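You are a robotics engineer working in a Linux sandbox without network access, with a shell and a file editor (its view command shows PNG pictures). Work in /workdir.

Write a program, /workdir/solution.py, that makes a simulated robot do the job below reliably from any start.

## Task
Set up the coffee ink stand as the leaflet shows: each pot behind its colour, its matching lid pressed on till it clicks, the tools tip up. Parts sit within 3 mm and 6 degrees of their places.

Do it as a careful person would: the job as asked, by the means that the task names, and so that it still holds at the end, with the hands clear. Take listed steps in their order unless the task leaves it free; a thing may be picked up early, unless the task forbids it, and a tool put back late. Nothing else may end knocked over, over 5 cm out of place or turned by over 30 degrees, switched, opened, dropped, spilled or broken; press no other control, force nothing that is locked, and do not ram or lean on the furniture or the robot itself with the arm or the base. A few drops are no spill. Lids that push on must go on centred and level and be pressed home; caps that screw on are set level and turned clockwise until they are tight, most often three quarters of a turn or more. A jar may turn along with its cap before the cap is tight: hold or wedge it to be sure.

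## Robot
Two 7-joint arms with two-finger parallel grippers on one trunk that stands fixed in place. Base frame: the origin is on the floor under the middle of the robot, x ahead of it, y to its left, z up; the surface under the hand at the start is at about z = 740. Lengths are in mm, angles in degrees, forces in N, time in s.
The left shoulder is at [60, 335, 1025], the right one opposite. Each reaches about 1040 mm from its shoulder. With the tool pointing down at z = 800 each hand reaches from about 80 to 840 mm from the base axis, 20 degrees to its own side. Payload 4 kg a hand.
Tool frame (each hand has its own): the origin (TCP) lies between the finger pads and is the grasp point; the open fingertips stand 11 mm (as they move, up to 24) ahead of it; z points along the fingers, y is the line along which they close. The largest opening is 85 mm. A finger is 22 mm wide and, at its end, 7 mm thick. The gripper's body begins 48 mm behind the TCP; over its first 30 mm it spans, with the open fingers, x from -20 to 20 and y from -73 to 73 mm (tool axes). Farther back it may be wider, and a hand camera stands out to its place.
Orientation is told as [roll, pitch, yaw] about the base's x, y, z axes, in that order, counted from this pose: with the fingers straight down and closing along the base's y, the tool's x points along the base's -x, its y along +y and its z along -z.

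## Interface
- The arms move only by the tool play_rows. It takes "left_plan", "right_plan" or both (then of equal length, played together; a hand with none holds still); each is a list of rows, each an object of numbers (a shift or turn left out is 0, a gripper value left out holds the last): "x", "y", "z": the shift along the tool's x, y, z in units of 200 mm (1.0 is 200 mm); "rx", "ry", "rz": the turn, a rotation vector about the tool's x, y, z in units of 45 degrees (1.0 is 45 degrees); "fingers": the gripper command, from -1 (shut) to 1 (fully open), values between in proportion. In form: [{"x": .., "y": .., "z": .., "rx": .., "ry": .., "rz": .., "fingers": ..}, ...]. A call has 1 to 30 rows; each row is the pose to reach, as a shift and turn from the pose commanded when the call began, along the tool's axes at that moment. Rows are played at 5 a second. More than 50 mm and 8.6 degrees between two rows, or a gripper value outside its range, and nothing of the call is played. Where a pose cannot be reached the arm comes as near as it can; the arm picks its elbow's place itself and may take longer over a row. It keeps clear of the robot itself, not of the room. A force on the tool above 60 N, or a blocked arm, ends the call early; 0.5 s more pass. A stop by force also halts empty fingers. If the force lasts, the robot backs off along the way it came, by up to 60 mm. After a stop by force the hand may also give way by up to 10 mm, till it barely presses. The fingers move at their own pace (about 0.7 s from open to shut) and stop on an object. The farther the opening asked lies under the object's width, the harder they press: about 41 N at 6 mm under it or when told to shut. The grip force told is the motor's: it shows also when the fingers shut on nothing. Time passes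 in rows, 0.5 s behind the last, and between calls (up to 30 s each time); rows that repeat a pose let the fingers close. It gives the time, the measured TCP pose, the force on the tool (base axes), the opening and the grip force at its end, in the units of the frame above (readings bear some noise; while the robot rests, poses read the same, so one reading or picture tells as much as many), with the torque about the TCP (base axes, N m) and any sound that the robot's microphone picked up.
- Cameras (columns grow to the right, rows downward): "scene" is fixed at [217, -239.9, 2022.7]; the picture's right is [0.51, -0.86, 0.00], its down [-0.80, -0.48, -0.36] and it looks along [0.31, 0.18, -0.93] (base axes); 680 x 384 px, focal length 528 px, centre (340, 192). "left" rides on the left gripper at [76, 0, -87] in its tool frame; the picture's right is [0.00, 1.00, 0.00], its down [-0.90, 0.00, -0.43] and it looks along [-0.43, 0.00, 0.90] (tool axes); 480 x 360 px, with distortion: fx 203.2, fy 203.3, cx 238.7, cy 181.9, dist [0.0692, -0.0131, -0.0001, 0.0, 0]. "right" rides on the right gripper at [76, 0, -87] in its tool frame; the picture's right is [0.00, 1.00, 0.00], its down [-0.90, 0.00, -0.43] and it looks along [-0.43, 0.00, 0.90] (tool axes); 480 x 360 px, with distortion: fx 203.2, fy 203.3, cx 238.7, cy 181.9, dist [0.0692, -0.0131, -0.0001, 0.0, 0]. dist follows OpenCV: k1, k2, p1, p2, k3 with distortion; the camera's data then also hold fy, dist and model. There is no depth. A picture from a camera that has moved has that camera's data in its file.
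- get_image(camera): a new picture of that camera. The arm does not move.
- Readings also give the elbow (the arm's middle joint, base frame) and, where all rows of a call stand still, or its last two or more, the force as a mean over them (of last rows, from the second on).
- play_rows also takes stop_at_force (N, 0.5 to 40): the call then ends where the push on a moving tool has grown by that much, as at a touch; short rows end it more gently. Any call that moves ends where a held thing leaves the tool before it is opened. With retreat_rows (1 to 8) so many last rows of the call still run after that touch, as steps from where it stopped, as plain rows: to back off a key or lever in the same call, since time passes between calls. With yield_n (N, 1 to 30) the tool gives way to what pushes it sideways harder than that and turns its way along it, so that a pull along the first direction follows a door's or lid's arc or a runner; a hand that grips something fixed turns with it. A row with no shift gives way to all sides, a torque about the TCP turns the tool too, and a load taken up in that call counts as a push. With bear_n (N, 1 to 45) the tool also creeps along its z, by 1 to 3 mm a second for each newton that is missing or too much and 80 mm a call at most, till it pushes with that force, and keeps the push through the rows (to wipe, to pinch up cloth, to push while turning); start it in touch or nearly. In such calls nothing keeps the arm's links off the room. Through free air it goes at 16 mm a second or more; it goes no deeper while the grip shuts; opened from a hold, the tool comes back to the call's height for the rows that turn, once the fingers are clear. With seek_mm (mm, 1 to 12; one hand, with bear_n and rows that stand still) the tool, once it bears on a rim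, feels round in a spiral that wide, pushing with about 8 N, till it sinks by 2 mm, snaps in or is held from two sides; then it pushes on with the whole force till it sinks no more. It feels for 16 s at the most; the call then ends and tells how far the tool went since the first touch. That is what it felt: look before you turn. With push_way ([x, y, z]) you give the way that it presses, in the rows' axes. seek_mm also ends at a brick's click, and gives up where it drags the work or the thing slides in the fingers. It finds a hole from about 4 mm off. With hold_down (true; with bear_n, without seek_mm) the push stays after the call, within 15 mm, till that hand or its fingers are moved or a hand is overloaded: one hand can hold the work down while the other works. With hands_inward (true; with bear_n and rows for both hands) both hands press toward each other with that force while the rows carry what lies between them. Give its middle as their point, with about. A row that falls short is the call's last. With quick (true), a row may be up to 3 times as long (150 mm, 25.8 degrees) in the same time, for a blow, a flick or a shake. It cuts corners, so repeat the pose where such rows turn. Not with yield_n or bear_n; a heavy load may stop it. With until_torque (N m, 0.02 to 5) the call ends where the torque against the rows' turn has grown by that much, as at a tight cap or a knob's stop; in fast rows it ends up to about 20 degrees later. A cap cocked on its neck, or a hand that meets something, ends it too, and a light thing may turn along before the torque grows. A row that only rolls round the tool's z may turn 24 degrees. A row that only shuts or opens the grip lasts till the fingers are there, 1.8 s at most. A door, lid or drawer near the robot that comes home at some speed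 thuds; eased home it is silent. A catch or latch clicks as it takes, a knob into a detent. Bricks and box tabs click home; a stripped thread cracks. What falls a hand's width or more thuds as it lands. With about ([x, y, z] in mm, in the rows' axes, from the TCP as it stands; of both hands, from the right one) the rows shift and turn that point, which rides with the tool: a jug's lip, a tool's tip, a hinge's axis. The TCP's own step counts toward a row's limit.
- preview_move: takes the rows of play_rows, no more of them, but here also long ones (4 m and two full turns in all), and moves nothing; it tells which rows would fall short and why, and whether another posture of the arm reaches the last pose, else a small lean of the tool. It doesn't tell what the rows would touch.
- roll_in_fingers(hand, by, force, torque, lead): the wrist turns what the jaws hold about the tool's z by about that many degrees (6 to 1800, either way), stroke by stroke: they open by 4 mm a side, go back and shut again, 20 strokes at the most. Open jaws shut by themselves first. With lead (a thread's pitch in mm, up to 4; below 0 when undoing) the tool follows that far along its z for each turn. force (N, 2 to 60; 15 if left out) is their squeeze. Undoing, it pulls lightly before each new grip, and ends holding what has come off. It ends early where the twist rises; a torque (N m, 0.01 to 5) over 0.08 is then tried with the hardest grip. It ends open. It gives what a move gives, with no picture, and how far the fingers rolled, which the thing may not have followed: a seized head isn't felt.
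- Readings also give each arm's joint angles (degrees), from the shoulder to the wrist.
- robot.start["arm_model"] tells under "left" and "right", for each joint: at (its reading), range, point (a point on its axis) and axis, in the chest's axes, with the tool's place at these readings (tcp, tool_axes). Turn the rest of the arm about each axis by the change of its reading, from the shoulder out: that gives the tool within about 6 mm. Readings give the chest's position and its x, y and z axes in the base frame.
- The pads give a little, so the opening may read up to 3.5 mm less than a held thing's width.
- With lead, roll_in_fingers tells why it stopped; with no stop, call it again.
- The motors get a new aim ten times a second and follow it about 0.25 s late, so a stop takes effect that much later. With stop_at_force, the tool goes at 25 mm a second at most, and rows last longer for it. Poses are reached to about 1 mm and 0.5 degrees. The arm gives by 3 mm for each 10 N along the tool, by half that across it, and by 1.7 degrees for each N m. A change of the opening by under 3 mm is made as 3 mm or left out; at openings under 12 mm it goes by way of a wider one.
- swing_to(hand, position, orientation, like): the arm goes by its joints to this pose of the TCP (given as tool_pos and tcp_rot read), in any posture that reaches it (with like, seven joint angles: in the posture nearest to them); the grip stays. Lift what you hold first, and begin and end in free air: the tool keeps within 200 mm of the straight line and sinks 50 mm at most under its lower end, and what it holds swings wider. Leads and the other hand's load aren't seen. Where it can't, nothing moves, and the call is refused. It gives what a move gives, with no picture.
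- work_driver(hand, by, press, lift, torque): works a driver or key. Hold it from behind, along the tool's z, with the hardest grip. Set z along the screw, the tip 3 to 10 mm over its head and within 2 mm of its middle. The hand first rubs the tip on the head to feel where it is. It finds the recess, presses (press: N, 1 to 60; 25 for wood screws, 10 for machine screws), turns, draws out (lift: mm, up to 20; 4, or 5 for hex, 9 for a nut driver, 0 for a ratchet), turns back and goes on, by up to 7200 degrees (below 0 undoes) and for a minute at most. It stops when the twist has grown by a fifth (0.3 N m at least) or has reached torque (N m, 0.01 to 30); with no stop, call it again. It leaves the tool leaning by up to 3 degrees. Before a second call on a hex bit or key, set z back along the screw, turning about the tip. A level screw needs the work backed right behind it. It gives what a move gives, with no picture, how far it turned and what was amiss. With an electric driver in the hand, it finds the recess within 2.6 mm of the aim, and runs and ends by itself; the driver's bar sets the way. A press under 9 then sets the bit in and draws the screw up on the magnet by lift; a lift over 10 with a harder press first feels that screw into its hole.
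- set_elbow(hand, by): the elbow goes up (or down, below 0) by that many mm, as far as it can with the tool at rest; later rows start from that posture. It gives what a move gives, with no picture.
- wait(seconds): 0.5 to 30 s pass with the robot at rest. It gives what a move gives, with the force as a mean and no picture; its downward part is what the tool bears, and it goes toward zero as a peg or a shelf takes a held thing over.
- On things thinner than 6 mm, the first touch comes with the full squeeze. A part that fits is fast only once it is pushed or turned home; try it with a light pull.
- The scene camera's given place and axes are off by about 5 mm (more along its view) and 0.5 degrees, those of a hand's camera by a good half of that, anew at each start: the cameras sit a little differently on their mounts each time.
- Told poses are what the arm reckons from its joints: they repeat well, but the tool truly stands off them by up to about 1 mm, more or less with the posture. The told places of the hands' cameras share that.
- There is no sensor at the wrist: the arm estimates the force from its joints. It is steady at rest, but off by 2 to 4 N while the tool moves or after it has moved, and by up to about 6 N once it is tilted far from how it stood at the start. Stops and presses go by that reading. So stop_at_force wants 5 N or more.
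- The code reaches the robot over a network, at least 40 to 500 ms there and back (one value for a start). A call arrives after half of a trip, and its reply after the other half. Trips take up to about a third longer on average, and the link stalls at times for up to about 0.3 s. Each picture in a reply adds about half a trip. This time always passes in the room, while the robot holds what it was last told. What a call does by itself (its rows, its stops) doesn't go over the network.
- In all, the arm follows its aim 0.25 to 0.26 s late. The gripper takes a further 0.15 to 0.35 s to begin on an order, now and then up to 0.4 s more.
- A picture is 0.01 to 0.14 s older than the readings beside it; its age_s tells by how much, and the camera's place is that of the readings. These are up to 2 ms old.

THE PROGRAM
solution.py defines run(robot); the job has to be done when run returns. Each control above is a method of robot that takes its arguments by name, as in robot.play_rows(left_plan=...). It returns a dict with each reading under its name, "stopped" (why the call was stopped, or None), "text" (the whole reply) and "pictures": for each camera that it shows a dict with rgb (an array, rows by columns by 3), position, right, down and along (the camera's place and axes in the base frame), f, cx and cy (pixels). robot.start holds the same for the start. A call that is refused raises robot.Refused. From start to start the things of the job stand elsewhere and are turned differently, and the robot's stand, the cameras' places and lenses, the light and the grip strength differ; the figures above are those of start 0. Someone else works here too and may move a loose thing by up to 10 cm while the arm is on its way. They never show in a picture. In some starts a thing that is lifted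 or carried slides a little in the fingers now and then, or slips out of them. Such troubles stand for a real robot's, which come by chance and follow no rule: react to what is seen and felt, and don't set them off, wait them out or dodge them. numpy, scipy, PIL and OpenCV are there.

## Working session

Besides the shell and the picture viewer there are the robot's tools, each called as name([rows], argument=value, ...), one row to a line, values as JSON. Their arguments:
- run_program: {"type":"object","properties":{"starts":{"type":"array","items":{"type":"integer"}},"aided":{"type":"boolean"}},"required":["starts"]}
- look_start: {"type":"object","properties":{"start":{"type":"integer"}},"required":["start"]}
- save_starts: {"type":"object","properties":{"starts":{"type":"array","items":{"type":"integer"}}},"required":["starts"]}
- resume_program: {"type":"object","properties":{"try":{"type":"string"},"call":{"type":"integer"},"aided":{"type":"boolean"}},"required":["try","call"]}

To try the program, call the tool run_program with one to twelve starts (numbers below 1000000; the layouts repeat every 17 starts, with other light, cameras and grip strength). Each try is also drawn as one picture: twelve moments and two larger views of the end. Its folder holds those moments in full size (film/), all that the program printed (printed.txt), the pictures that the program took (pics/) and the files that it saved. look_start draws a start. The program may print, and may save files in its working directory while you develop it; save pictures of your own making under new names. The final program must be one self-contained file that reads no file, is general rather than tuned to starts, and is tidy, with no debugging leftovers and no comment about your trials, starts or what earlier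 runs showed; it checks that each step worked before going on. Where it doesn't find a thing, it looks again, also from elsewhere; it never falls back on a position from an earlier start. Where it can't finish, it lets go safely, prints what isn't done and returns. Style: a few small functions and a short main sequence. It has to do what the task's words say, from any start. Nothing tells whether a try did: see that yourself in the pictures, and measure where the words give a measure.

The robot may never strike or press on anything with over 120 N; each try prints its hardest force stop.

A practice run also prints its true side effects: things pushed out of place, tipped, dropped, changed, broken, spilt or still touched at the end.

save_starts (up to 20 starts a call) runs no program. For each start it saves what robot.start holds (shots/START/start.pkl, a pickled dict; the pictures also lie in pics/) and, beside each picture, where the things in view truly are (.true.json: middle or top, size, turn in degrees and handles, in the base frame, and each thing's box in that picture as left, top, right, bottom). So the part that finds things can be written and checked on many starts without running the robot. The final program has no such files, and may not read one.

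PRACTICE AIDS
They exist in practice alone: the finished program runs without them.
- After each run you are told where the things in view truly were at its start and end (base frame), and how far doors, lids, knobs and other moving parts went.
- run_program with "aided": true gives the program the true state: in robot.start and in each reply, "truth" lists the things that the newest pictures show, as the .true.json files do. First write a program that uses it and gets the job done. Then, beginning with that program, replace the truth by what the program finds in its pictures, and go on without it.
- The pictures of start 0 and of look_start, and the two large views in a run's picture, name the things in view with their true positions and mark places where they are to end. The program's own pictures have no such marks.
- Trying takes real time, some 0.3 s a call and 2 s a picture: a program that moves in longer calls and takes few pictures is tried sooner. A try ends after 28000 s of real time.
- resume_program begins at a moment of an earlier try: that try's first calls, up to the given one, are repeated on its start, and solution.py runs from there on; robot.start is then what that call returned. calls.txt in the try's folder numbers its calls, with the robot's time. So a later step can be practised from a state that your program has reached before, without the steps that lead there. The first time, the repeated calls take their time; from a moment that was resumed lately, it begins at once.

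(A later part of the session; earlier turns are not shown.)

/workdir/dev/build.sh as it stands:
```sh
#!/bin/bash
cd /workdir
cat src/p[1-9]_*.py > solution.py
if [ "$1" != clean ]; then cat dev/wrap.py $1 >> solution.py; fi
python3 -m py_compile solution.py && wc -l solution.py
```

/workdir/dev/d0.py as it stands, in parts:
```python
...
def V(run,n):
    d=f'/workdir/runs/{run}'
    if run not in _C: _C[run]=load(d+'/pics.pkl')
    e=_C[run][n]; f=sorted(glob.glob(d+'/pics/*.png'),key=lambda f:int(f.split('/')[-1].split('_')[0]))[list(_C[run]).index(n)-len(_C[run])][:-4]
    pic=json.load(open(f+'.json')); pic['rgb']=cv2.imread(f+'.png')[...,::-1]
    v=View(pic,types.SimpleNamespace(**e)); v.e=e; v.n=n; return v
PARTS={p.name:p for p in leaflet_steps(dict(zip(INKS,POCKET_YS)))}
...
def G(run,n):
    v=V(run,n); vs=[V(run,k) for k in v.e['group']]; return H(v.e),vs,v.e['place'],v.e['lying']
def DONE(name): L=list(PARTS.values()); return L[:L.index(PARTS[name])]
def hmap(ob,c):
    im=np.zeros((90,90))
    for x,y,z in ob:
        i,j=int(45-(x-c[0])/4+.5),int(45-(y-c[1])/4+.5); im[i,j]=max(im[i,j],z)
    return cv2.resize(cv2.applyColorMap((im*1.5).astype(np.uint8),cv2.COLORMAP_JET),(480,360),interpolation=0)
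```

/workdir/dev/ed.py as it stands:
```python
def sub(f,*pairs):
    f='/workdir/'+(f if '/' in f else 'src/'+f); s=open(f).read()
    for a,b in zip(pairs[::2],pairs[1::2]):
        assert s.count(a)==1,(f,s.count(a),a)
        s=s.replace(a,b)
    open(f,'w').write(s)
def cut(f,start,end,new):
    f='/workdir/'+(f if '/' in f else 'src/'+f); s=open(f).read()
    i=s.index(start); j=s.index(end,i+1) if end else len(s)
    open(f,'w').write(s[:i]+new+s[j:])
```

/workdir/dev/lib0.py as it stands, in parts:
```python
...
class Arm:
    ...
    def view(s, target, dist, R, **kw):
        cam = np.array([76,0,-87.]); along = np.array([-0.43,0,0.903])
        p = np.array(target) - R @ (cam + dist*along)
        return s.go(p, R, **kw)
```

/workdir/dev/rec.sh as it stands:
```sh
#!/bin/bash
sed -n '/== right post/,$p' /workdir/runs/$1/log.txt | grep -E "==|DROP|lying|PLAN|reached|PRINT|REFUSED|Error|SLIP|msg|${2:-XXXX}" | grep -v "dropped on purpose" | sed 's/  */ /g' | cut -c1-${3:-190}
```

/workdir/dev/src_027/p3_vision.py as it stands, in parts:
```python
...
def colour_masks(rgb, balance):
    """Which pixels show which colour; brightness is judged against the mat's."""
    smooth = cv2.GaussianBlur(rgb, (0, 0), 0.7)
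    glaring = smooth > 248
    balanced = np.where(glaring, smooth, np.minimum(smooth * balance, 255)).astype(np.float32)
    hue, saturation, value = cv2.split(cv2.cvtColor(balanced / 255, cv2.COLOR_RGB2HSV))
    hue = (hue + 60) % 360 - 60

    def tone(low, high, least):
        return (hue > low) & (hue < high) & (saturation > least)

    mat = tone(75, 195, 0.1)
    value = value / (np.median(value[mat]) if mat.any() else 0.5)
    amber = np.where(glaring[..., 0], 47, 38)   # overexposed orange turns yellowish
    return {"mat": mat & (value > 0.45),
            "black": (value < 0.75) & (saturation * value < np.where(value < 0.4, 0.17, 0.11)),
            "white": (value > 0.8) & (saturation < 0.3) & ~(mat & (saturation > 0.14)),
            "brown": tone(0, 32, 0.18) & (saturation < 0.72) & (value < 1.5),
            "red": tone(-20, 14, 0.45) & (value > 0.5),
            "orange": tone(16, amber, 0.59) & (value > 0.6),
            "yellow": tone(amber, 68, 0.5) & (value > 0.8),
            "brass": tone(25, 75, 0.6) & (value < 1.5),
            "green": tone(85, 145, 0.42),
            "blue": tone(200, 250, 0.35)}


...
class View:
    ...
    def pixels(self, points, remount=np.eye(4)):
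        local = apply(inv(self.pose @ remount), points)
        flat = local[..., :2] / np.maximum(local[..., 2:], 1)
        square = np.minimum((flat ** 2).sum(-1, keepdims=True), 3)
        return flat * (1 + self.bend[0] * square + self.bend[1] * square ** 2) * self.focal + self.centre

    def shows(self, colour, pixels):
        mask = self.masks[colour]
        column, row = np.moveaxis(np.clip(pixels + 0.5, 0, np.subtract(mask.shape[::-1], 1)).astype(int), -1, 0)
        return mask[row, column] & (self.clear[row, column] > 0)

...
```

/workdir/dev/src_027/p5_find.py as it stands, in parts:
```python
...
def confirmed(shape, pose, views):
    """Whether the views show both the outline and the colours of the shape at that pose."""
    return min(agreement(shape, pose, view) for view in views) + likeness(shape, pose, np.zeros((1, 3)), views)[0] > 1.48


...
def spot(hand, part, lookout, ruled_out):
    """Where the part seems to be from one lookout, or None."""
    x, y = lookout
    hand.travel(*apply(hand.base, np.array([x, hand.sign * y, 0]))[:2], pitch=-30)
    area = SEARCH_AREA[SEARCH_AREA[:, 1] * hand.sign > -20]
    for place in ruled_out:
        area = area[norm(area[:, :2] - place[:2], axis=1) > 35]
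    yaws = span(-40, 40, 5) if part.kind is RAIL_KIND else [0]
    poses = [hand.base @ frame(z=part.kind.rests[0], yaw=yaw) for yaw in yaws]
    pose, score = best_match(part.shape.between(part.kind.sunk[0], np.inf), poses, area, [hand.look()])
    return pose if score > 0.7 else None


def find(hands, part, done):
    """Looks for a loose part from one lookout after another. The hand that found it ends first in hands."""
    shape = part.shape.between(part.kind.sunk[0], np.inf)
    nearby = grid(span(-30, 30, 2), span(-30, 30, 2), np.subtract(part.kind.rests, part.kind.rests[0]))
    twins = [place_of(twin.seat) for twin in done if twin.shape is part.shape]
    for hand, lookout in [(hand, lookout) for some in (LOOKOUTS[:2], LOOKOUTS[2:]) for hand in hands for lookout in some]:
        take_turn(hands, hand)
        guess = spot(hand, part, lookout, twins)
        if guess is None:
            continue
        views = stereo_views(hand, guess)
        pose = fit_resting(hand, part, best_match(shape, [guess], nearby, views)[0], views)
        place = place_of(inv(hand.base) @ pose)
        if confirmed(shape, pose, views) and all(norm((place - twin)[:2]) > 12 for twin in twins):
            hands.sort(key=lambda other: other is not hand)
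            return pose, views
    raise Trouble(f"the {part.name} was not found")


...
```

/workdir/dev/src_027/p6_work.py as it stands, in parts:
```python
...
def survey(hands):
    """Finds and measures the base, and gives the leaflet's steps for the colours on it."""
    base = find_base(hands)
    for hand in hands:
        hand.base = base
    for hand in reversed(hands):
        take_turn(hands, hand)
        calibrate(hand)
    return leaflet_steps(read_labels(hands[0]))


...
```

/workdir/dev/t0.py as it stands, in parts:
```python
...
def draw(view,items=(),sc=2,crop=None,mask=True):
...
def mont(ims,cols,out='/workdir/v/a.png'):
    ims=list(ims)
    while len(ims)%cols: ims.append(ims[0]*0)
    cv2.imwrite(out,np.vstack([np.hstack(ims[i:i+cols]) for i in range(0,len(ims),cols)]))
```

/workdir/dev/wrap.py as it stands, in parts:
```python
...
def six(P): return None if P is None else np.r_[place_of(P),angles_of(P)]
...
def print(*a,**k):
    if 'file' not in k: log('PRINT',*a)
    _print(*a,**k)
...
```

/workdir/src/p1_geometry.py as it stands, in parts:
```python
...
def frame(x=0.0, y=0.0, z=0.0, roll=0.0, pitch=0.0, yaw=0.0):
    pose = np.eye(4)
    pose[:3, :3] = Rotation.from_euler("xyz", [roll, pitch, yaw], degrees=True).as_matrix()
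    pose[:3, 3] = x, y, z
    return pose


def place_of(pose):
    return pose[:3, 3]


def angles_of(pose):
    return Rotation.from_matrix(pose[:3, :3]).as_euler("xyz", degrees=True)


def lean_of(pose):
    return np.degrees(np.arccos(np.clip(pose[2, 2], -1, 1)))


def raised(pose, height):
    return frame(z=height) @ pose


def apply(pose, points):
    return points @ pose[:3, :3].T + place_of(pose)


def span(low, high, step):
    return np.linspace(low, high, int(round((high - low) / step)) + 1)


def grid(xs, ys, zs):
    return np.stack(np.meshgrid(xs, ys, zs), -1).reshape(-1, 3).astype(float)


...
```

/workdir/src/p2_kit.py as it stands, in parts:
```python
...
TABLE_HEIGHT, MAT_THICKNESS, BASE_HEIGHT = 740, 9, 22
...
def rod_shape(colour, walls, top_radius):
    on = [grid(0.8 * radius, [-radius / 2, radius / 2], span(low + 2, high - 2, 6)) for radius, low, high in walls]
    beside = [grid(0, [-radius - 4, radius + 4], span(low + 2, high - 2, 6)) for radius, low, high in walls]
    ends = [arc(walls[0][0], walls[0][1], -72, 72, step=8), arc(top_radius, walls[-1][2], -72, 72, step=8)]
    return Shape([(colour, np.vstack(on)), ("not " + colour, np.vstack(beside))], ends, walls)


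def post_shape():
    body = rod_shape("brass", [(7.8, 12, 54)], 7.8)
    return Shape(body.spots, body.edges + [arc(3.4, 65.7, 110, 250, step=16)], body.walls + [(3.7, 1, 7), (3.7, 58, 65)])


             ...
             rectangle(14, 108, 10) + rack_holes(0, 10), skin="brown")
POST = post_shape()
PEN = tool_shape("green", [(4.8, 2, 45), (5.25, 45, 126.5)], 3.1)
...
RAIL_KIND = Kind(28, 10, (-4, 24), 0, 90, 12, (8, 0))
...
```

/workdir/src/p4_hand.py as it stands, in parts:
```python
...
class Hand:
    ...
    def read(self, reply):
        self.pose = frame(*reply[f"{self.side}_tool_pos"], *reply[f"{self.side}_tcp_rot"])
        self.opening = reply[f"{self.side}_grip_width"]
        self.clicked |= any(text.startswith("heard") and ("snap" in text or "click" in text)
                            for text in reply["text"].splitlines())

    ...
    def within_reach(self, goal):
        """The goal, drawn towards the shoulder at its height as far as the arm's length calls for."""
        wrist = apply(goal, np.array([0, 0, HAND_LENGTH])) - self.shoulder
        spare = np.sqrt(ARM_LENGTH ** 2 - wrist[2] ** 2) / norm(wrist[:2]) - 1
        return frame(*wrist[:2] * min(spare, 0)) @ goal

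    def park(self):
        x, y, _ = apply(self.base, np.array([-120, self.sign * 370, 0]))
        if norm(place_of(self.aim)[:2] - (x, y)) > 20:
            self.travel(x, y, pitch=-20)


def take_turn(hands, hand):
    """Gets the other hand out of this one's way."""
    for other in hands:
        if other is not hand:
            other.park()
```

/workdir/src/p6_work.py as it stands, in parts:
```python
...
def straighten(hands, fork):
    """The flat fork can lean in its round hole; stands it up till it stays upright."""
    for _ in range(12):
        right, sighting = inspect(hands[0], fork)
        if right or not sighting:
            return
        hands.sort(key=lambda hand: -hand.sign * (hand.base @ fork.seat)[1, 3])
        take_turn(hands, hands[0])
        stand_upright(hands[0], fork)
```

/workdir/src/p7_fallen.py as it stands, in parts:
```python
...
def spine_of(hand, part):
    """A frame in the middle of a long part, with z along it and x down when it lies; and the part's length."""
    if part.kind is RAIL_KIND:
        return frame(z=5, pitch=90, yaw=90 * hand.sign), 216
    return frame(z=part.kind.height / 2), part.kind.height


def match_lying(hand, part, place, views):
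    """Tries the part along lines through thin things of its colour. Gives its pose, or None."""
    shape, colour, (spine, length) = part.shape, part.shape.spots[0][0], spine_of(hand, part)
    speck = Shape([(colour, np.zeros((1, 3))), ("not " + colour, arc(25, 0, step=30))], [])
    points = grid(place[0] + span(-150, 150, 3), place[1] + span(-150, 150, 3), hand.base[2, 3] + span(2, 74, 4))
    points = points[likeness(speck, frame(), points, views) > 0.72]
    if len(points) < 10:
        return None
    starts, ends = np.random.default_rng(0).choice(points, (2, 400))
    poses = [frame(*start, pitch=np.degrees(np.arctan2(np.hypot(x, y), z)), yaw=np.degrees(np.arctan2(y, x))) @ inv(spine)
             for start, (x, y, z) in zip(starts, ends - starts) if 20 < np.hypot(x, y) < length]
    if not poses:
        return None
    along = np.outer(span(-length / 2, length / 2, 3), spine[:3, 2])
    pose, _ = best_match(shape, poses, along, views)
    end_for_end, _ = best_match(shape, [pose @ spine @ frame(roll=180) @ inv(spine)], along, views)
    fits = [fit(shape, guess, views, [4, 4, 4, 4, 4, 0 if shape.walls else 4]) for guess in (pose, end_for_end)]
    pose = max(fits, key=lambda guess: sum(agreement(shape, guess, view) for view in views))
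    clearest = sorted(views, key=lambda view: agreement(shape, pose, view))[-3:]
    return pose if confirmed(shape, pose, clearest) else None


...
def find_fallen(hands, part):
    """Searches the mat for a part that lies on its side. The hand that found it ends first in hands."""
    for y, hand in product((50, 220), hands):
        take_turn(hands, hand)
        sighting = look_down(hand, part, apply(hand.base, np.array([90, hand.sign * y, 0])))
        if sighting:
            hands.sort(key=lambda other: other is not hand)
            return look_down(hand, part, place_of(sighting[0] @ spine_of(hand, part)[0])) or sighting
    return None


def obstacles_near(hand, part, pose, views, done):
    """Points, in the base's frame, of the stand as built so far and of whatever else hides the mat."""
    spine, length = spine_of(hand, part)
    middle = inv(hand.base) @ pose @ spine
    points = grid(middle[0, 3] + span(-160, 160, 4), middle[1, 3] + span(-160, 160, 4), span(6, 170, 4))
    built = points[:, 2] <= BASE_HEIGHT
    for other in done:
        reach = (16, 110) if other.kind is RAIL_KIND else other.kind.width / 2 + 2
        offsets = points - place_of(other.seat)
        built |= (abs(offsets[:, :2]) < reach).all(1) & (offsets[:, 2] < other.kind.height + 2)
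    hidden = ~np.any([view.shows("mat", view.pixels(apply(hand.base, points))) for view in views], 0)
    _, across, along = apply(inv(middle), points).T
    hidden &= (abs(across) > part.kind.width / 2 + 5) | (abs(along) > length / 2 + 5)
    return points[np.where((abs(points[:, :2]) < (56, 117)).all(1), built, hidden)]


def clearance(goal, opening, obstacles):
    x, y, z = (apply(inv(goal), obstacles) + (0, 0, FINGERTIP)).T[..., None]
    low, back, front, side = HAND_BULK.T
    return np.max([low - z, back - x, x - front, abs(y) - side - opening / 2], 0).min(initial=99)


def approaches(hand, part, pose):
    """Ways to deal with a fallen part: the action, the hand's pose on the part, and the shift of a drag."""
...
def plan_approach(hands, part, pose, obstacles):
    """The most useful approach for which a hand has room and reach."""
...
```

View /workdir/v/a.png

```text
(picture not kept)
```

```bash
cd /workdir/dev; cat > d9.py <<'EOF'
exec(open('d0.py').read())
h,vs,place,P=G('028_start17',689)
items=[(v,[601,82,757]) for v in vs]+[(V('026_start27',n),[645,-74,757]) for n in (216,223)]+[(V('026_start20',n),[704,-168,757]) for n in (218,225)]
a=[];b=[];c=[]
for v,p in items:
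    a.append(draw(v,[],sc=2,crop=(p,(150,150))))
    rgb=v.rgb; v.rgb=np.dstack([v.masks['brass'],v.masks['yellow'],v.masks['orange']])*255.; b.append(draw(v,[],sc=2,crop=(p,(150,150))))
mont(a+b,9)
EOF
python3 d9.py
```

```text
(no output)
```

View /workdir/v/a.png

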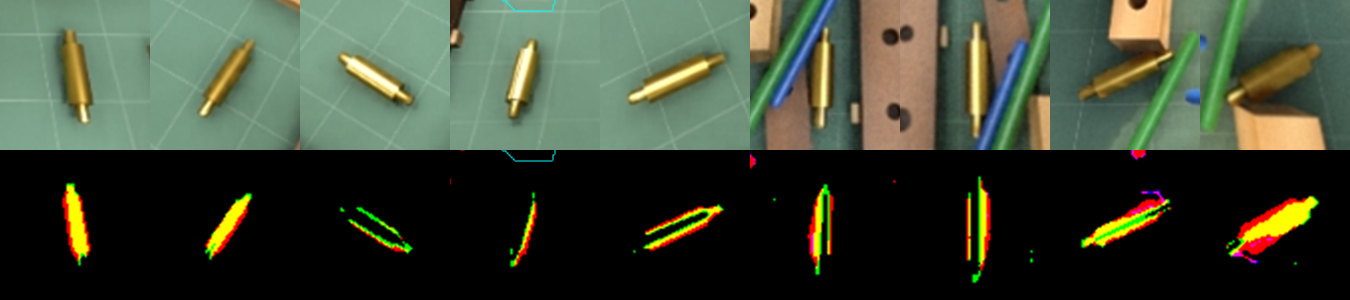

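```bash
cd /workdir/dev; cat > /tmp/e.py <<'EOF'
exec(open('/workdir/dev/ed.py').read())
sub('p2_kit.py','''def post_shape():
    body = rod_shape("brass",''','''def post_shape(colour):
    body = rod_shape(colour,''','POST = post_shape()','POST, LYING_POST = post_shape("brass"), post_shape("glinting brass")')
sub('p3_vision.py','''    return {"mat": mat''','''    brass = tone(25, 75, 0.6) & (value < 1.5)
    return {"mat": mat''','''            "brass": tone(25, 75, 0.6) & (value < 1.5),
''','''            "brass": brass,
            "glinting brass": cv2.morphologyEx(np.uint8(brass | tone(43, 75, 0.42)), cv2.MORPH_CLOSE, np.ones((9, 9))) > 0,
''')
cut('p4_hand.py','def take_turn',None,'''def take_turn(hands, hand):
    """Makes this hand the working one, the first of the two, and gets the other out of its way."""
    hands.sort(key=lambda other: other is not hand)
    hands[1].park()


''')
sub('p5_find.py','''            hands.sort(key=lambda other: other is not hand)
''','',''' The hand that found it ends first in hands."""''','"""')
sub('p6_work.py','''        hands.sort(key=lambda hand: -hand.sign * (hand.base @ fork.seat)[1, 3])
        take_turn(hands, hands[0])
''','''        take_turn(hands, max(hands, key=lambda hand: hand.sign * (hand.base @ fork.seat)[1, 3]))
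''')
sub('p8_job.py','for hand in reversed(hands):','for hand in hands[::-1]:')
sub('p7_fallen.py','''            hands.sort(key=lambda other: other is not hand)
            return''','''            return''','''        hands.sort(key=lambda other: other is not hand)
''','',''' The hand that found it ends first in hands."""''','"""',
'''    shape, colour, (spine, length) = part.shape, part.shape.spots[0][0], spine_of(hand, part)
''','''    shape = LYING_POST if part.shape is POST else part.shape
    colour, (spine, length) = shape.spots[0][0], spine_of(hand, part)
''',
'return pose if confirmed(shape, pose, clearest) else None','return pose if confirmed(shape, pose, clearest) and lean_of(pose @ spine) > 10 else None',
'''    for y, hand in product((50, 220), hands):''','''    for (x, y), hand in product(((90, 50), (60, 240), (30, 480), (-170, 130)), hands):''','np.array([90, hand.sign * y, 0])','np.array([x, hand.sign * y, 0])',
'''    _, across, along = apply''','''    hidden = np.logical_and.accumulate(hidden.reshape(-1, len(heights)), 1).ravel()     # things stand on the ground
    mat = points[~hidden & (points[:, 2] == heights[0]), :2]
    hidden &= ((points[:, :2] > mat.min(0, initial=1e4) + 8) & (points[:, :2] < mat.max(0, initial=-1e4) - 8)).all(1)
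    _, across, along = apply''',
'''    middle = inv(hand.base) @ pose @ spine
''','''    middle, heights = inv(hand.base) @ pose @ spine, span(6, 170, 4)
''','span(-160, 160, 4), span(6, 170, 4))','span(-160, 160, 4), heights)')
EOF
python3 /tmp/e.py; cat > d9.py <<'EOF'
exec(open('d0.py').read())
for n in (667,689):
    h,vs,place,P=G('028_start17',n); P=match_lying(h,PARTS['left post'],place,vs); print(None if P is None else (six(P@frame(z=33)),lean_of(P)))
ob=obstacles_near(h,PARTS['left post'],P,vs,DONE('left post')); ims=[hmap(ob,place_of(inv(h.base)@P@frame(z=33)))]
t0=time.time(); r=plan_approach([h],PARTS['left post'],P,ob); print(r[1],six(inv(h.base)@r[3]),time.time()-t0)
h,vs,place,P=G('028_start20',719)
ob=obstacles_near(h,PARTS['rail'],P,vs,DONE('rail')); ims+=[hmap(ob,place_of(inv(h.base)@P))]
mont(ims,2)
t0=time.time(); r=plan_approach([h],PARTS['rail'],P,ob); print(r[1],six(inv(h.base)@r[3]),r[5],time.time()-t0)
EOF
python3 d9.py
```

```text
(array([ 600.67,   81.19,  752.23, -170.12,   83.96, -174.29]), np.float64(95.95194887420209))
(array([601.72,  80.86, 754.74,   6.62,  88.08,   4.4 ]), np.float64(88.08959298223324))
shift [ 36.71 181.02  28.05   0.15  -1.84  -2.31] 0.16879916191101074
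drag [ 83.31 166.43  27.81 -20.12   1.99   0.09] [-29.98  -0.29   0.  ] 0.08856034278869629
```

View /workdir/v/a.png

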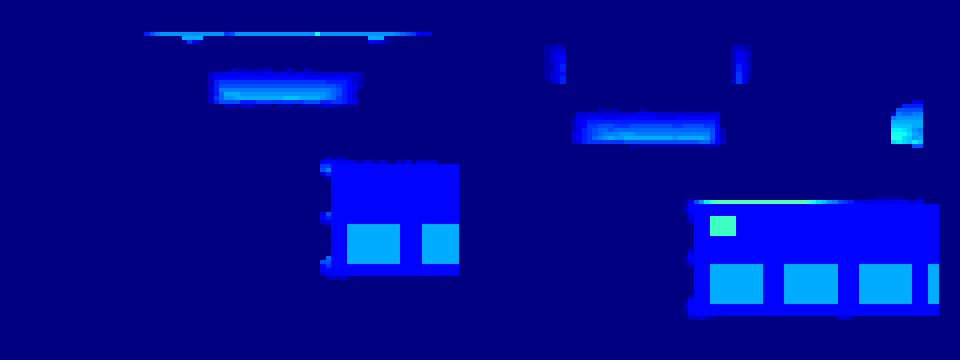

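```bash
cd /workdir/dev; cat > d9.py <<'EOF'
exec(open('d0.py').read())
h,vs,place,P=G('028_start20',719); part=PARTS['rail']
ob=obstacles_near(h,part,P,vs,DONE('rail'))
for action,grip,shift in approaches(h,part,P):
    goal=P@grip
    if action=='shift' and grip[1,3]>55:
        print(six(inv(h.base)@goal),lean_of(goal).round(),angles_of(frame(yaw=-65)@goal)[2].round(),norm(h.within_reach(goal)-goal).round(),clearance(inv(h.base)@raised(goal,8),36,ob).round(1))
        L=apply(inv(inv(h.base)@raised(goal,8)),ob); print(ob[np.argmin([clearance(np.eye(4),36,l[None]) for l in L])])
EOF
python3 d9.py
```

```text
[ 76.99 159.18  18.32   2.82  45.09  92.09] 45.0 27.0 0.0 -10.2
[120.63 177.15  50.  ]
[ 76.99 159.18  18.32  -2.82 -45.09 -87.91] 45.0 -153.0 0.0 -10.2
[120.63 177.15  50.  ]
[ 77.2  150.21  24.06   2.12  20.11  90.82] 20.0 26.0 0.0 -8.0
[120.63 165.15  50.  ]
[ 77.2  150.21  24.06  -2.12 -20.11 -89.18] 20.0 -154.0 0.0 -8.0
[120.63 165.15  50.  ]
[ 76.97 175.38  18.29   2.82  45.09  92.09] 45.0 27.0 0.0 -3.6
[120.63 189.15  38.  ]
[ 76.97 175.38  18.29  -2.82 -45.09 -87.91] 45.0 -153.0 0.0 -3.6
[120.63 189.15  38.  ]
[ 77.18 166.41  24.02   2.12  20.11  90.82] 20.0 26.0 0.0 -6.6
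[120.63 177.15  50.  ]
[ 77.18 166.41  24.02  -2.12 -20.11 -89.18] 20.0 -154.0 0.0 -6.6
[120.63 177.15  50.  ]
[ 77.24 158.    25.52   1.99   0.12  90.09] 2.0 26.0 0.0 -2.6
[120.63 165.15  50.  ]
[ 77.24 158.    25.52  -1.99  -0.12 -89.91] 2.0 -154.0 0.0 -2.6
[120.63 165.15  50.  ]
[ 77.21 149.58  24.06   2.12 -19.86  89.37] 20.0 25.0 23.0 -14.7
[56.63 33.15 78.  ]
[ 77.21 149.58  24.06  -2.12  19.86 -90.63] 20.0 -155.0 23.0 -8.5
[120.63 133.15  50.  ]
```

```bash
cd /workdir/dev; cat > /tmp/e.py <<'EOF'
exec(open('/workdir/dev/ed.py').read())
cut('p7_fallen.py','def obstacles_near','def clearance','''def obstacles_near(hand, part, pose, views, done):
    """Points, in the base's frame, of the parts that are in place and of whatever else hides the mat."""
    spine, length = spine_of(hand, part)
    middle, heights = inv(hand.base) @ pose @ spine, span(6, 198, 4)
    points = grid(middle[0, 3] + span(-160, 160, 4), middle[1, 3] + span(-160, 160, 4), heights)
    solid = ~np.any([view.shows("mat", view.pixels(apply(hand.base, points))) for view in views], 0)
    mat = points[~solid & (points[:, 2] == heights[0]), :2]
    hidden = np.logical_and.accumulate(solid.reshape(-1, len(heights)), 1) * heights
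    tops = np.repeat(hidden.max(1), len(heights))
    tops = np.maximum(np.minimum(tops, BASE_HEIGHT), np.where((abs(points[:, :2]) < (68, 130)).all(1), 0, tops - 30))
    _, across, along = apply(inv(middle), points).T
    solid = (points[:, 2] <= tops) & ((abs(across) > part.kind.width / 2 + 5) | (abs(along) > length / 2 + 5))
    solid &= ((points[:, :2] > mat.min(0, initial=1e4) + 8) & (points[:, :2] < mat.max(0, initial=-1e4) - 8)).all(1)
    for other in done:
        reach = (16, 110) if other.kind is RAIL_KIND else other.kind.width / 2 + 2
        offsets = points - place_of(other.seat)
        solid |= (abs(offsets[:, :2]) < reach).all(1) & (offsets[:, 2] < other.kind.height + 2)
    return points[solid]


''')
EOF
python3 /tmp/e.py; ./build.sh dev/_x.py
```

```text
1182 solution.py
```

run_program(starts=[17,18,20], aided=true)

```text
start 17: the program ran to its end; ended at 1644 s after 1159 calls; force stops 0; side effects: none; picture: runs/029_start17/film.png
truly, at the start (base frame, mm): pale coffee ink pot middle [615.0, 170.0, 768.0], turned -90.0 degrees; light coffee ink pot middle [535.0, 90.0, 768.0], turned -90.0 degrees; strong coffee ink pot middle [535.0, 170.0, 768.0], turned -90.0 degrees; dark coffee ink pot middle [596.0, 83.0, 768.0], turned 35.0 degrees; rail post middle [695.0, 80.0, 784.0], turned -90.0 degrees; rail post middle [695.0, 20.0, 784.0], turned -90.0 degrees; tool rail middle [760.0, 50.0, 762.0], turned -90.0 degrees; inking fork middle [695.0, -290.0, 825.0], turned -90.0 degrees; wash brush middle [695.0, -220.0, 828.0], turned -90.0 degrees; dip pen middle [695.0, -160.0, 826.0], turned -90.0 degrees; pot lid middle [535.0, -370.0, 755.0], turned -90.0 degrees; pot lid middle [615.0, -370.0, 755.0],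 turned -90.0 degrees; pot lid middle [615.0, -290.0, 755.0], turned -90.0 degrees; pot lid middle [535.0, -290.0, 755.0], turned -90.0 degrees; ink stand base middle [565.0, -100.0, 760.0], turned -90.0 degrees; ink stand project board middle [635.0, -100.0, 764.0], turned -90.0 degrees
truly, at the end (base frame, mm): pale coffee ink pot middle [541.0, -17.0, 776.0], turned -90.0 degrees; light coffee ink pot middle [542.0, -72.0, 776.0], turned -90.0 degrees; strong coffee ink pot middle [542.0, -128.0, 776.0], turned -90.0 degrees; dark coffee ink pot middle [542.0, -182.0, 776.0], turned 35.0 degrees; rail post middle [600.0, -192.0, 792.0], turned 99.0 degrees; rail post middle [664.0, -163.0, 757.0], turned -175.0 degrees; tool rail middle [760.0, 50.0, 762.0], turned -90.0 degrees; inking fork middle [695.0, -290.0, 825.0], turned -90.0 degrees; wash brush middle [695.0, -220.0, 828.0], turned -90.0 degrees; dip pen middle [695.0, -160.0, 826.0], turned -90.0 degrees; pot lid middle [541.0, -17.0, 794.0], turned -90.0 degrees; pot lid middle [542.0, -72.0, 794.0], turned -89.0 degrees; pot lid middle [542.0, -128.0, 794.0], turned -90.0 degrees; pot lid middle [542.0, -182.0, 794.0], turned -90.0 degrees; yellow t-shirt middle [669.0, -633.0, 774.0], its own corners (two of the hem, then the upper outer ends) [[738.0, -633.0, 742.0], [681.0, -633.0, 741.0], [641.0, -539.0, 741.0], [728.0, -715.0, 745.0]], the middle of its top edge [578.0, -627.0, 741.0], 21% lying open; ink stand base middle [566.0, -100.0, 760.0], turned -90.0 degrees
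Stopped: the left post could not be put in its place.
Not in place: left post, rail, pen, brush, fork.

start 18: the program ran to its end; ended at 3929 s after 2922 calls; force stops 0; side effects: none; picture: runs/029_start18/film.png
truly, at the start (base frame, mm): pale coffee ink pot middle [615.0, 270.0, 768.0], turned -90.0 degrees; light coffee ink pot middle [549.0, 190.0, 768.0], turned 165.0 degrees; strong coffee ink pot middle [535.0, 270.0, 768.0], turned -90.0 degrees; dark coffee ink pot middle [630.0, 209.0, 768.0], turned -56.0 degrees; rail post middle [695.0, 180.0, 784.0], turned -90.0 degrees; rail post middle [695.0, 120.0, 784.0], turned -90.0 degrees; tool rail middle [760.0, 150.0, 762.0], turned -90.0 degrees; inking fork middle [695.0, -190.0, 825.0], turned -90.0 degrees; wash brush middle [695.0, -120.0, 828.0], turned -90.0 degrees; dip pen middle [695.0, -60.0, 826.0], turned -90.0 degrees; pot lid middle [535.0, -270.0, 755.0], turned -90.0 degrees; pot lid middle [615.0, -270.0, 755.0], turned -90.0 degrees; pot lid middle [615.0, -190.0, 755.0], turned -90.0 degrees; pot lid middle [535.0, -190.0, 755.0], turned -90.0 degrees; ink stand base middle [565.0, 0.0, 760.0], turned -90.0 degrees; ink stand project board middle [635.0, 0.0, 764.0], turned -90.0 degrees
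truly, at the end (base frame, mm): pale coffee ink pot middle [541.0, 83.0, 776.0], turned -90.0 degrees; light coffee ink pot middle [541.0, 28.0, 776.0], turned 165.0 degrees; strong coffee ink pot middle [541.0, -27.0, 776.0], turned -90.0 degrees; dark coffee ink pot middle [541.0, -82.0, 776.0], turned -56.0 degrees; rail post middle [599.0, 92.0, 792.0], turned 106.0 degrees; rail post middle [599.0, -91.0, 792.0], turned 100.0 degrees; tool rail middle [599.0, 0.0, 818.0], turned -90.0 degrees; inking fork middle [695.0, -193.0, 825.0], turned -90.0 degrees; wash brush middle [586.0, 2.0, 849.0], turned -37.0 degrees; dip pen middle [599.0, -48.0, 834.0], turned 136.0 degrees; pot lid middle [541.0, 83.0, 794.0], turned -90.0 degrees; pot lid middle [541.0, 28.0, 794.0], turned -90.0 degrees; pot lid middle [541.0, -27.0, 794.0], turned -91.0 degrees; pot lid middle [541.0, -81.0, 795.0], turned -90.0 degrees; yellow t-shirt middle [669.0, -533.0, 774.0], its own corners (two of the hem, then the upper outer ends) [[738.0, -533.0, 742.0], [681.0, -533.0, 741.0], [641.0, -439.0, 741.0], [728.0, -615.0, 745.0]], the middle of its top edge [578.0, -527.0, 741.0], 21% lying open; ink stand base middle [565.0, 1.0, 760.0], turned -90.0 degrees
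Stopped: the brush could not be put in its place.
Not in place: brush, fork.

start 20: the program ran to its end; ended at 910 s after 733 calls; force stops 0; side effects: none; picture: runs/029_start20/film.png
truly, at the start (base frame, mm): pale coffee ink pot middle [615.0, 120.0, 768.0], turned -90.0 degrees; light coffee ink pot middle [516.0, 54.0, 768.0], turned 113.0 degrees; strong coffee ink pot middle [535.0, 120.0, 768.0], turned -90.0 degrees; dark coffee ink pot middle [610.0, 54.0, 768.0], turned -118.0 degrees; rail post middle [695.0, 30.0, 784.0], turned -90.0 degrees; rail post middle [695.0, -30.0, 784.0], turned -90.0 degrees; tool rail middle [760.0, 0.0, 762.0], turned -90.0 degrees; inking fork middle [695.0, -340.0, 825.0], turned -90.0 degrees; wash brush middle [695.0, -270.0, 828.0], turned -90.0 degrees; dip pen middle [695.0, -210.0, 826.0], turned -90.0 degrees; pot lid middle [535.0, -420.0, 755.0], turned -90.0 degrees; pot lid middle [615.0, -420.0, 755.0], turned -90.0 degrees; pot lid middle [615.0, -340.0, 755.0], turned -90.0 degrees; pot lid middle [535.0, -340.0, 755.0], turned -90.0 degrees; ink stand base middle [565.0, -150.0, 760.0], turned -90.0 degrees; ink stand project board middle [635.0, -150.0, 764.0], turned -90.0 degrees
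truly, at the end (base frame, mm): pale coffee ink pot middle [540.0, -68.0, 776.0], turned -87.0 degrees; light coffee ink pot middle [541.0, -122.0, 776.0], turned 118.0 degrees; strong coffee ink pot middle [540.0, -178.0, 776.0], turned -85.0 degrees; dark coffee ink pot middle [540.0, -232.0, 776.0], turned -118.0 degrees; rail post middle [641.0, -153.0, 757.0], turned -177.0 degrees; rail post middle [649.0, -236.0, 759.0], turned 134.0 degrees; tool rail middle [760.0, 0.0, 762.0], turned -90.0 degrees; inking fork middle [695.0, -340.0, 825.0], turned -90.0 degrees; wash brush middle [695.0, -270.0, 828.0], turned -90.0 degrees; dip pen middle [695.0, -210.0, 826.0], turned -90.0 degrees; pot lid middle [540.0, -68.0, 794.0], turned -88.0 degrees; pot lid middle [541.0, -122.0, 794.0], turned -89.0 degrees; pot lid middle [540.0, -178.0, 794.0], turned -86.0 degrees; pot lid middle [540.0, -232.0, 794.0], turned -91.0 degrees; yellow t-shirt middle [669.0, -683.0, 774.0], its own corners (two of the hem, then the upper outer ends) [[738.0, -683.0, 742.0], [681.0, -683.0, 741.0], [641.0, -589.0, 741.0], [728.0, -765.0, 745.0]], the middle of its top edge [578.0, -677.0, 741.0], 21% lying open; ink stand base middle [565.0, -150.0, 760.0], turned -90.0 degrees
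Stopped: the right post could not be put in its place.
Not in place: right post, left post, rail, pen, brush, fork.
```

```bash
cd /workdir; for s in 17 20; do echo "--- $s"; dev/rec.sh 029_start$s "down|SEAT" 150 | head -44; done
```

```text
--- 17
[357 428s] == right post
[382 460s] DROP at [69.3 13.8 97.4]
[400 483s] SEAT right post None False true-this [40. 72.2 -8.2] tilt 0
[410 498s] lying left 402 no truth
[421 517s] lying right 413 no truth
[432 535s] lying left 424 no truth
[442 550s] lying left 434 no truth
[442 550s] PRINT right post: the right post lies where the fingers cannot get at it; looking again
[454 566s] SEAT right post None False true-this [40. 72.2 -8.2] tilt 0
[464 581s] lying left 456 no truth
[474 597s] lying left 466 no truth
[474 597s] PLAN left take [106.9 171.4 47.6 35.4 -45. -42.8] [0. 0. 0.]
[479 608s] reached [-0.3 2.4 6.8 -0.2 0.2 0.4] F [2.6, 4.8, -1.3]
[498 637s] down 7 True [ 1. -1.2 12.9] F [1.4, -1.2, 0.0]
[509 649s] SEAT right post None False true-this [47. 17.2 4.8] tilt 93
[519 664s] lying left 511 true [ 81.1 -75. 26.8] tilt 93 yaw -78.0
[530 683s] lying right 522 true [ 79. -75.5 23. ] tilt 93 yaw -78.0
[541 701s] lying left 533 true [ 81.1 -75. 26.8] tilt 93 yaw -78.0
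[552 719s] lying right 544 true [ 79. -75.5 23. ] tilt 93 yaw -78.0
[563 737s] lying left 555 true [ 81.1 -75. 26.8] tilt 93 yaw -78.0
[565 742s] msg right [545.5, -659.8, 964.4] ['right hand out of reach, approached as far as the arm can: row 6 (row 6: joint 6, 7 at its end (1 is at 
[565 742s] PRINT right post: the right arm fell short (out of reach); looking again
[577 758s] SEAT right post None False true-this [44.9 16.4 1.3] tilt 93
[587 772s] lying right 579 true [ 79. -75.5 23. ] tilt 93 yaw -78.0
[598 791s] lying left 590 true [ 81.1 -75. 26.8] tilt 93 yaw -78.0 err [ 13.1 25.6 -26.7] lean 81.5 head -91
[608 807s] lying left 600 true [ 81.1 -75. 26.8] tilt 93 yaw -78.0
[608 807s] PLAN left shift [ 95.3 -18.7 14.9 0.6 28.5 88.6] [0. 0. 0.]
[614 818s] reached [ 0. -0.4 13.3 0.1 -0.1 0.2] F [-2.8, -0.5, -0.2]
[617 824s] PRINT right post: the fingers did not get the right post; looking again
[630 841s] SEAT right post None False true-this [47. 15.2 5.8] tilt 93
[640 857s] lying left 632 true [ 81.1 -77. 26.8] tilt 93 yaw -80.0 err [-9.8 -3. -2.3] lean 76.0 head 17
[650 873s] lying left 642 true [ 81.1 -77. 26.8] tilt 93 yaw -80.0 err [-11.1 -2.5 4.1] lean 60.3 head -172
[650 873s] PLAN right take [ 62.7 -80.5 55.2 -0.2 15.4 -172.2] [0. 0. 0.]
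[656 890s] reached [-0.1 0.2 0.2 0.1 0. -0.1] F [0.3, -0.2, 2.0]
[659 894s] PRINT right post: the fingers did not get the right post; looking again
[672 912s] SEAT right post None False true-this [44.9 18.4 1.3] tilt 92
[682 927s] lying right 674 true [ 79. -73.5 23. ] tilt 92 yaw -78.0
[693 947s] lying left 685 true [ 81.1 -73. 26.8] tilt 92 yaw -78.0 err [-9.9 -3.5 -2.6] lean 78.3 head 15
[703 963s] lying left 695 true [ 81.1 -73. 26.8] tilt 92 yaw -78.0
[703 963s] PLAN left shift [ 68.7 -76.5 43.3 -2.1 -31.7 15.7] [0. 0. 0.]
[710 976s] reached [ 0.1 -0.9 -0.3 0.5 -0.1 -0.5] F [1.7, -0.8, -1.4]
[721 996s] reached [-0.7 0.5 12.3 0.2 0.3 -0.1] F [1.1, -0.9, 0.5]
[735 1019s] lying left 727 true [ 3.9 248.2 9.8] tilt 90 yaw 44.0 err [ 1.1 -0.7 -4.8] lean 85.2 head -47
[735 1019s] PLAN left shift [ 3.9 248.8 25.6 0. -4.8 -47.2] [0. 0. 0.]
--- 20
[404 445s] == right post
[429 475s] DROP at [69.1 52.2 97.3]
[447 496s] SEAT right post None False true-this [ 39.4 127.1 -8.2] tilt 0
[457 511s] lying left 449 no truth
[468 528s] lying right 460 no truth
[479 545s] lying left 471 no truth
[490 561s] lying right 482 no truth
[501 580s] lying left 493 no truth
[503 585s] msg right [521.8, -682.4, 963.5] ['right hand out of reach, approached as far as the arm can: row 5 (row 5: joint 6, 7 at its end (1 is at 
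[503 585s] PRINT right post: the right arm fell short (out of reach); looking again
[515 598s] SEAT right post None False true-this [ 41.7 128.6 -9.4] tilt 0
[525 612s] lying right 517 no truth
[536 630s] lying left 528 no truth
[547 647s] lying right 539 no truth
[558 663s] lying left 550 no truth
[568 678s] lying left 560 no truth
[568 678s] PLAN left shift [140. 130.5 45. -17.6 44.9 50.2] [0. 0. 0.]
[575 690s] reached [-0.4 0.2 -0.3 0.3 0. -0.2] F [3.0, -2.3, 0.5]
[586 709s] reached [-0.4 0.6 10.6 0.2 -0.2 0.1] F [0.1, -1.2, -2.9]
[600 732s] lying left 592 true [ 8.2 253.4 9.4] tilt 90 yaw -132.0 err [-1.4 0.3 -1. ] lean 86.9 head 139
[600 732s] PLAN left take [ -6.3 265.2 26.8 0.4 41.9 139.1] [0. 0. 0.]
[607 745s] reached [ 0.3 0.9 0.8 -0.3 -0.2 0.2] F [0.8, -2.2, -1.3]
[626 772s] down 7 True [0.7 1. 3. ] F [-0.9, 0.8, 0.2]
[637 782s] SEAT right post None False true-this [ 49.4 5.1 -12.2] tilt 95
[644 792s] msg left [629.6, -16.6, 961.9] ['left hand out of reach, approached as far as the arm can: row 6 (row 6: joint 7 at its end (1 is at the sh
[644 792s] PRINT right post: the left arm fell short (out of reach); looking again
[656 806s] SEAT right post None False true-this [ 49.4 5.1 -12.2] tilt 95
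[663 816s] msg left [628.8, -16.5, 962.1] ['left hand out of reach, approached as far as the arm can: row 6 (row 6: joint 7 at its end (1 is at the sh
[663 816s] PRINT right post: the left arm fell short (out of reach); looking again
[675 830s] SEAT right post None False true-this [ 49.4 5.1 -12.2] tilt 95
[682 840s] msg left [630.5, -14.7, 962.7] ['left hand out of reach, approached as far as the arm can: row 6 (row 6: joint 7 at its end (1 is at the sh
[682 840s] PRINT right post: the left arm fell short (out of reach); looking again
[694 854s] SEAT right post None False true-this [ 49.4 5.1 -12.2] tilt 95
[701 865s] msg left [630.2, -14.2, 960.9] ['left hand out of reach, approached as far as the arm can: row 7 (row 7: joint 7 at its end (1 is at the sh
[701 865s] PRINT right post: the left arm fell short (out of reach); looking again
[713 880s] SEAT right post None False true-this [ 49.4 5.1 -12.2] tilt 95
[720 891s] msg left [628.8, -14.9, 961.5] ['left hand out of reach, approached as far as the arm can: row 7 (row 7: joint 7 at its end (1 is at the sh
[720 891s] PRINT right post: the left arm fell short (out of reach); looking again
[732 906s] SEAT right post None False true-this [ 49.4 5.1 -12.2] tilt 95
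[732 906s] PRINT Stopped: the right post could not be put in its place.
[733 910s] PRINT Not in place: right post, left post, rail, pen, brush, fork.
```

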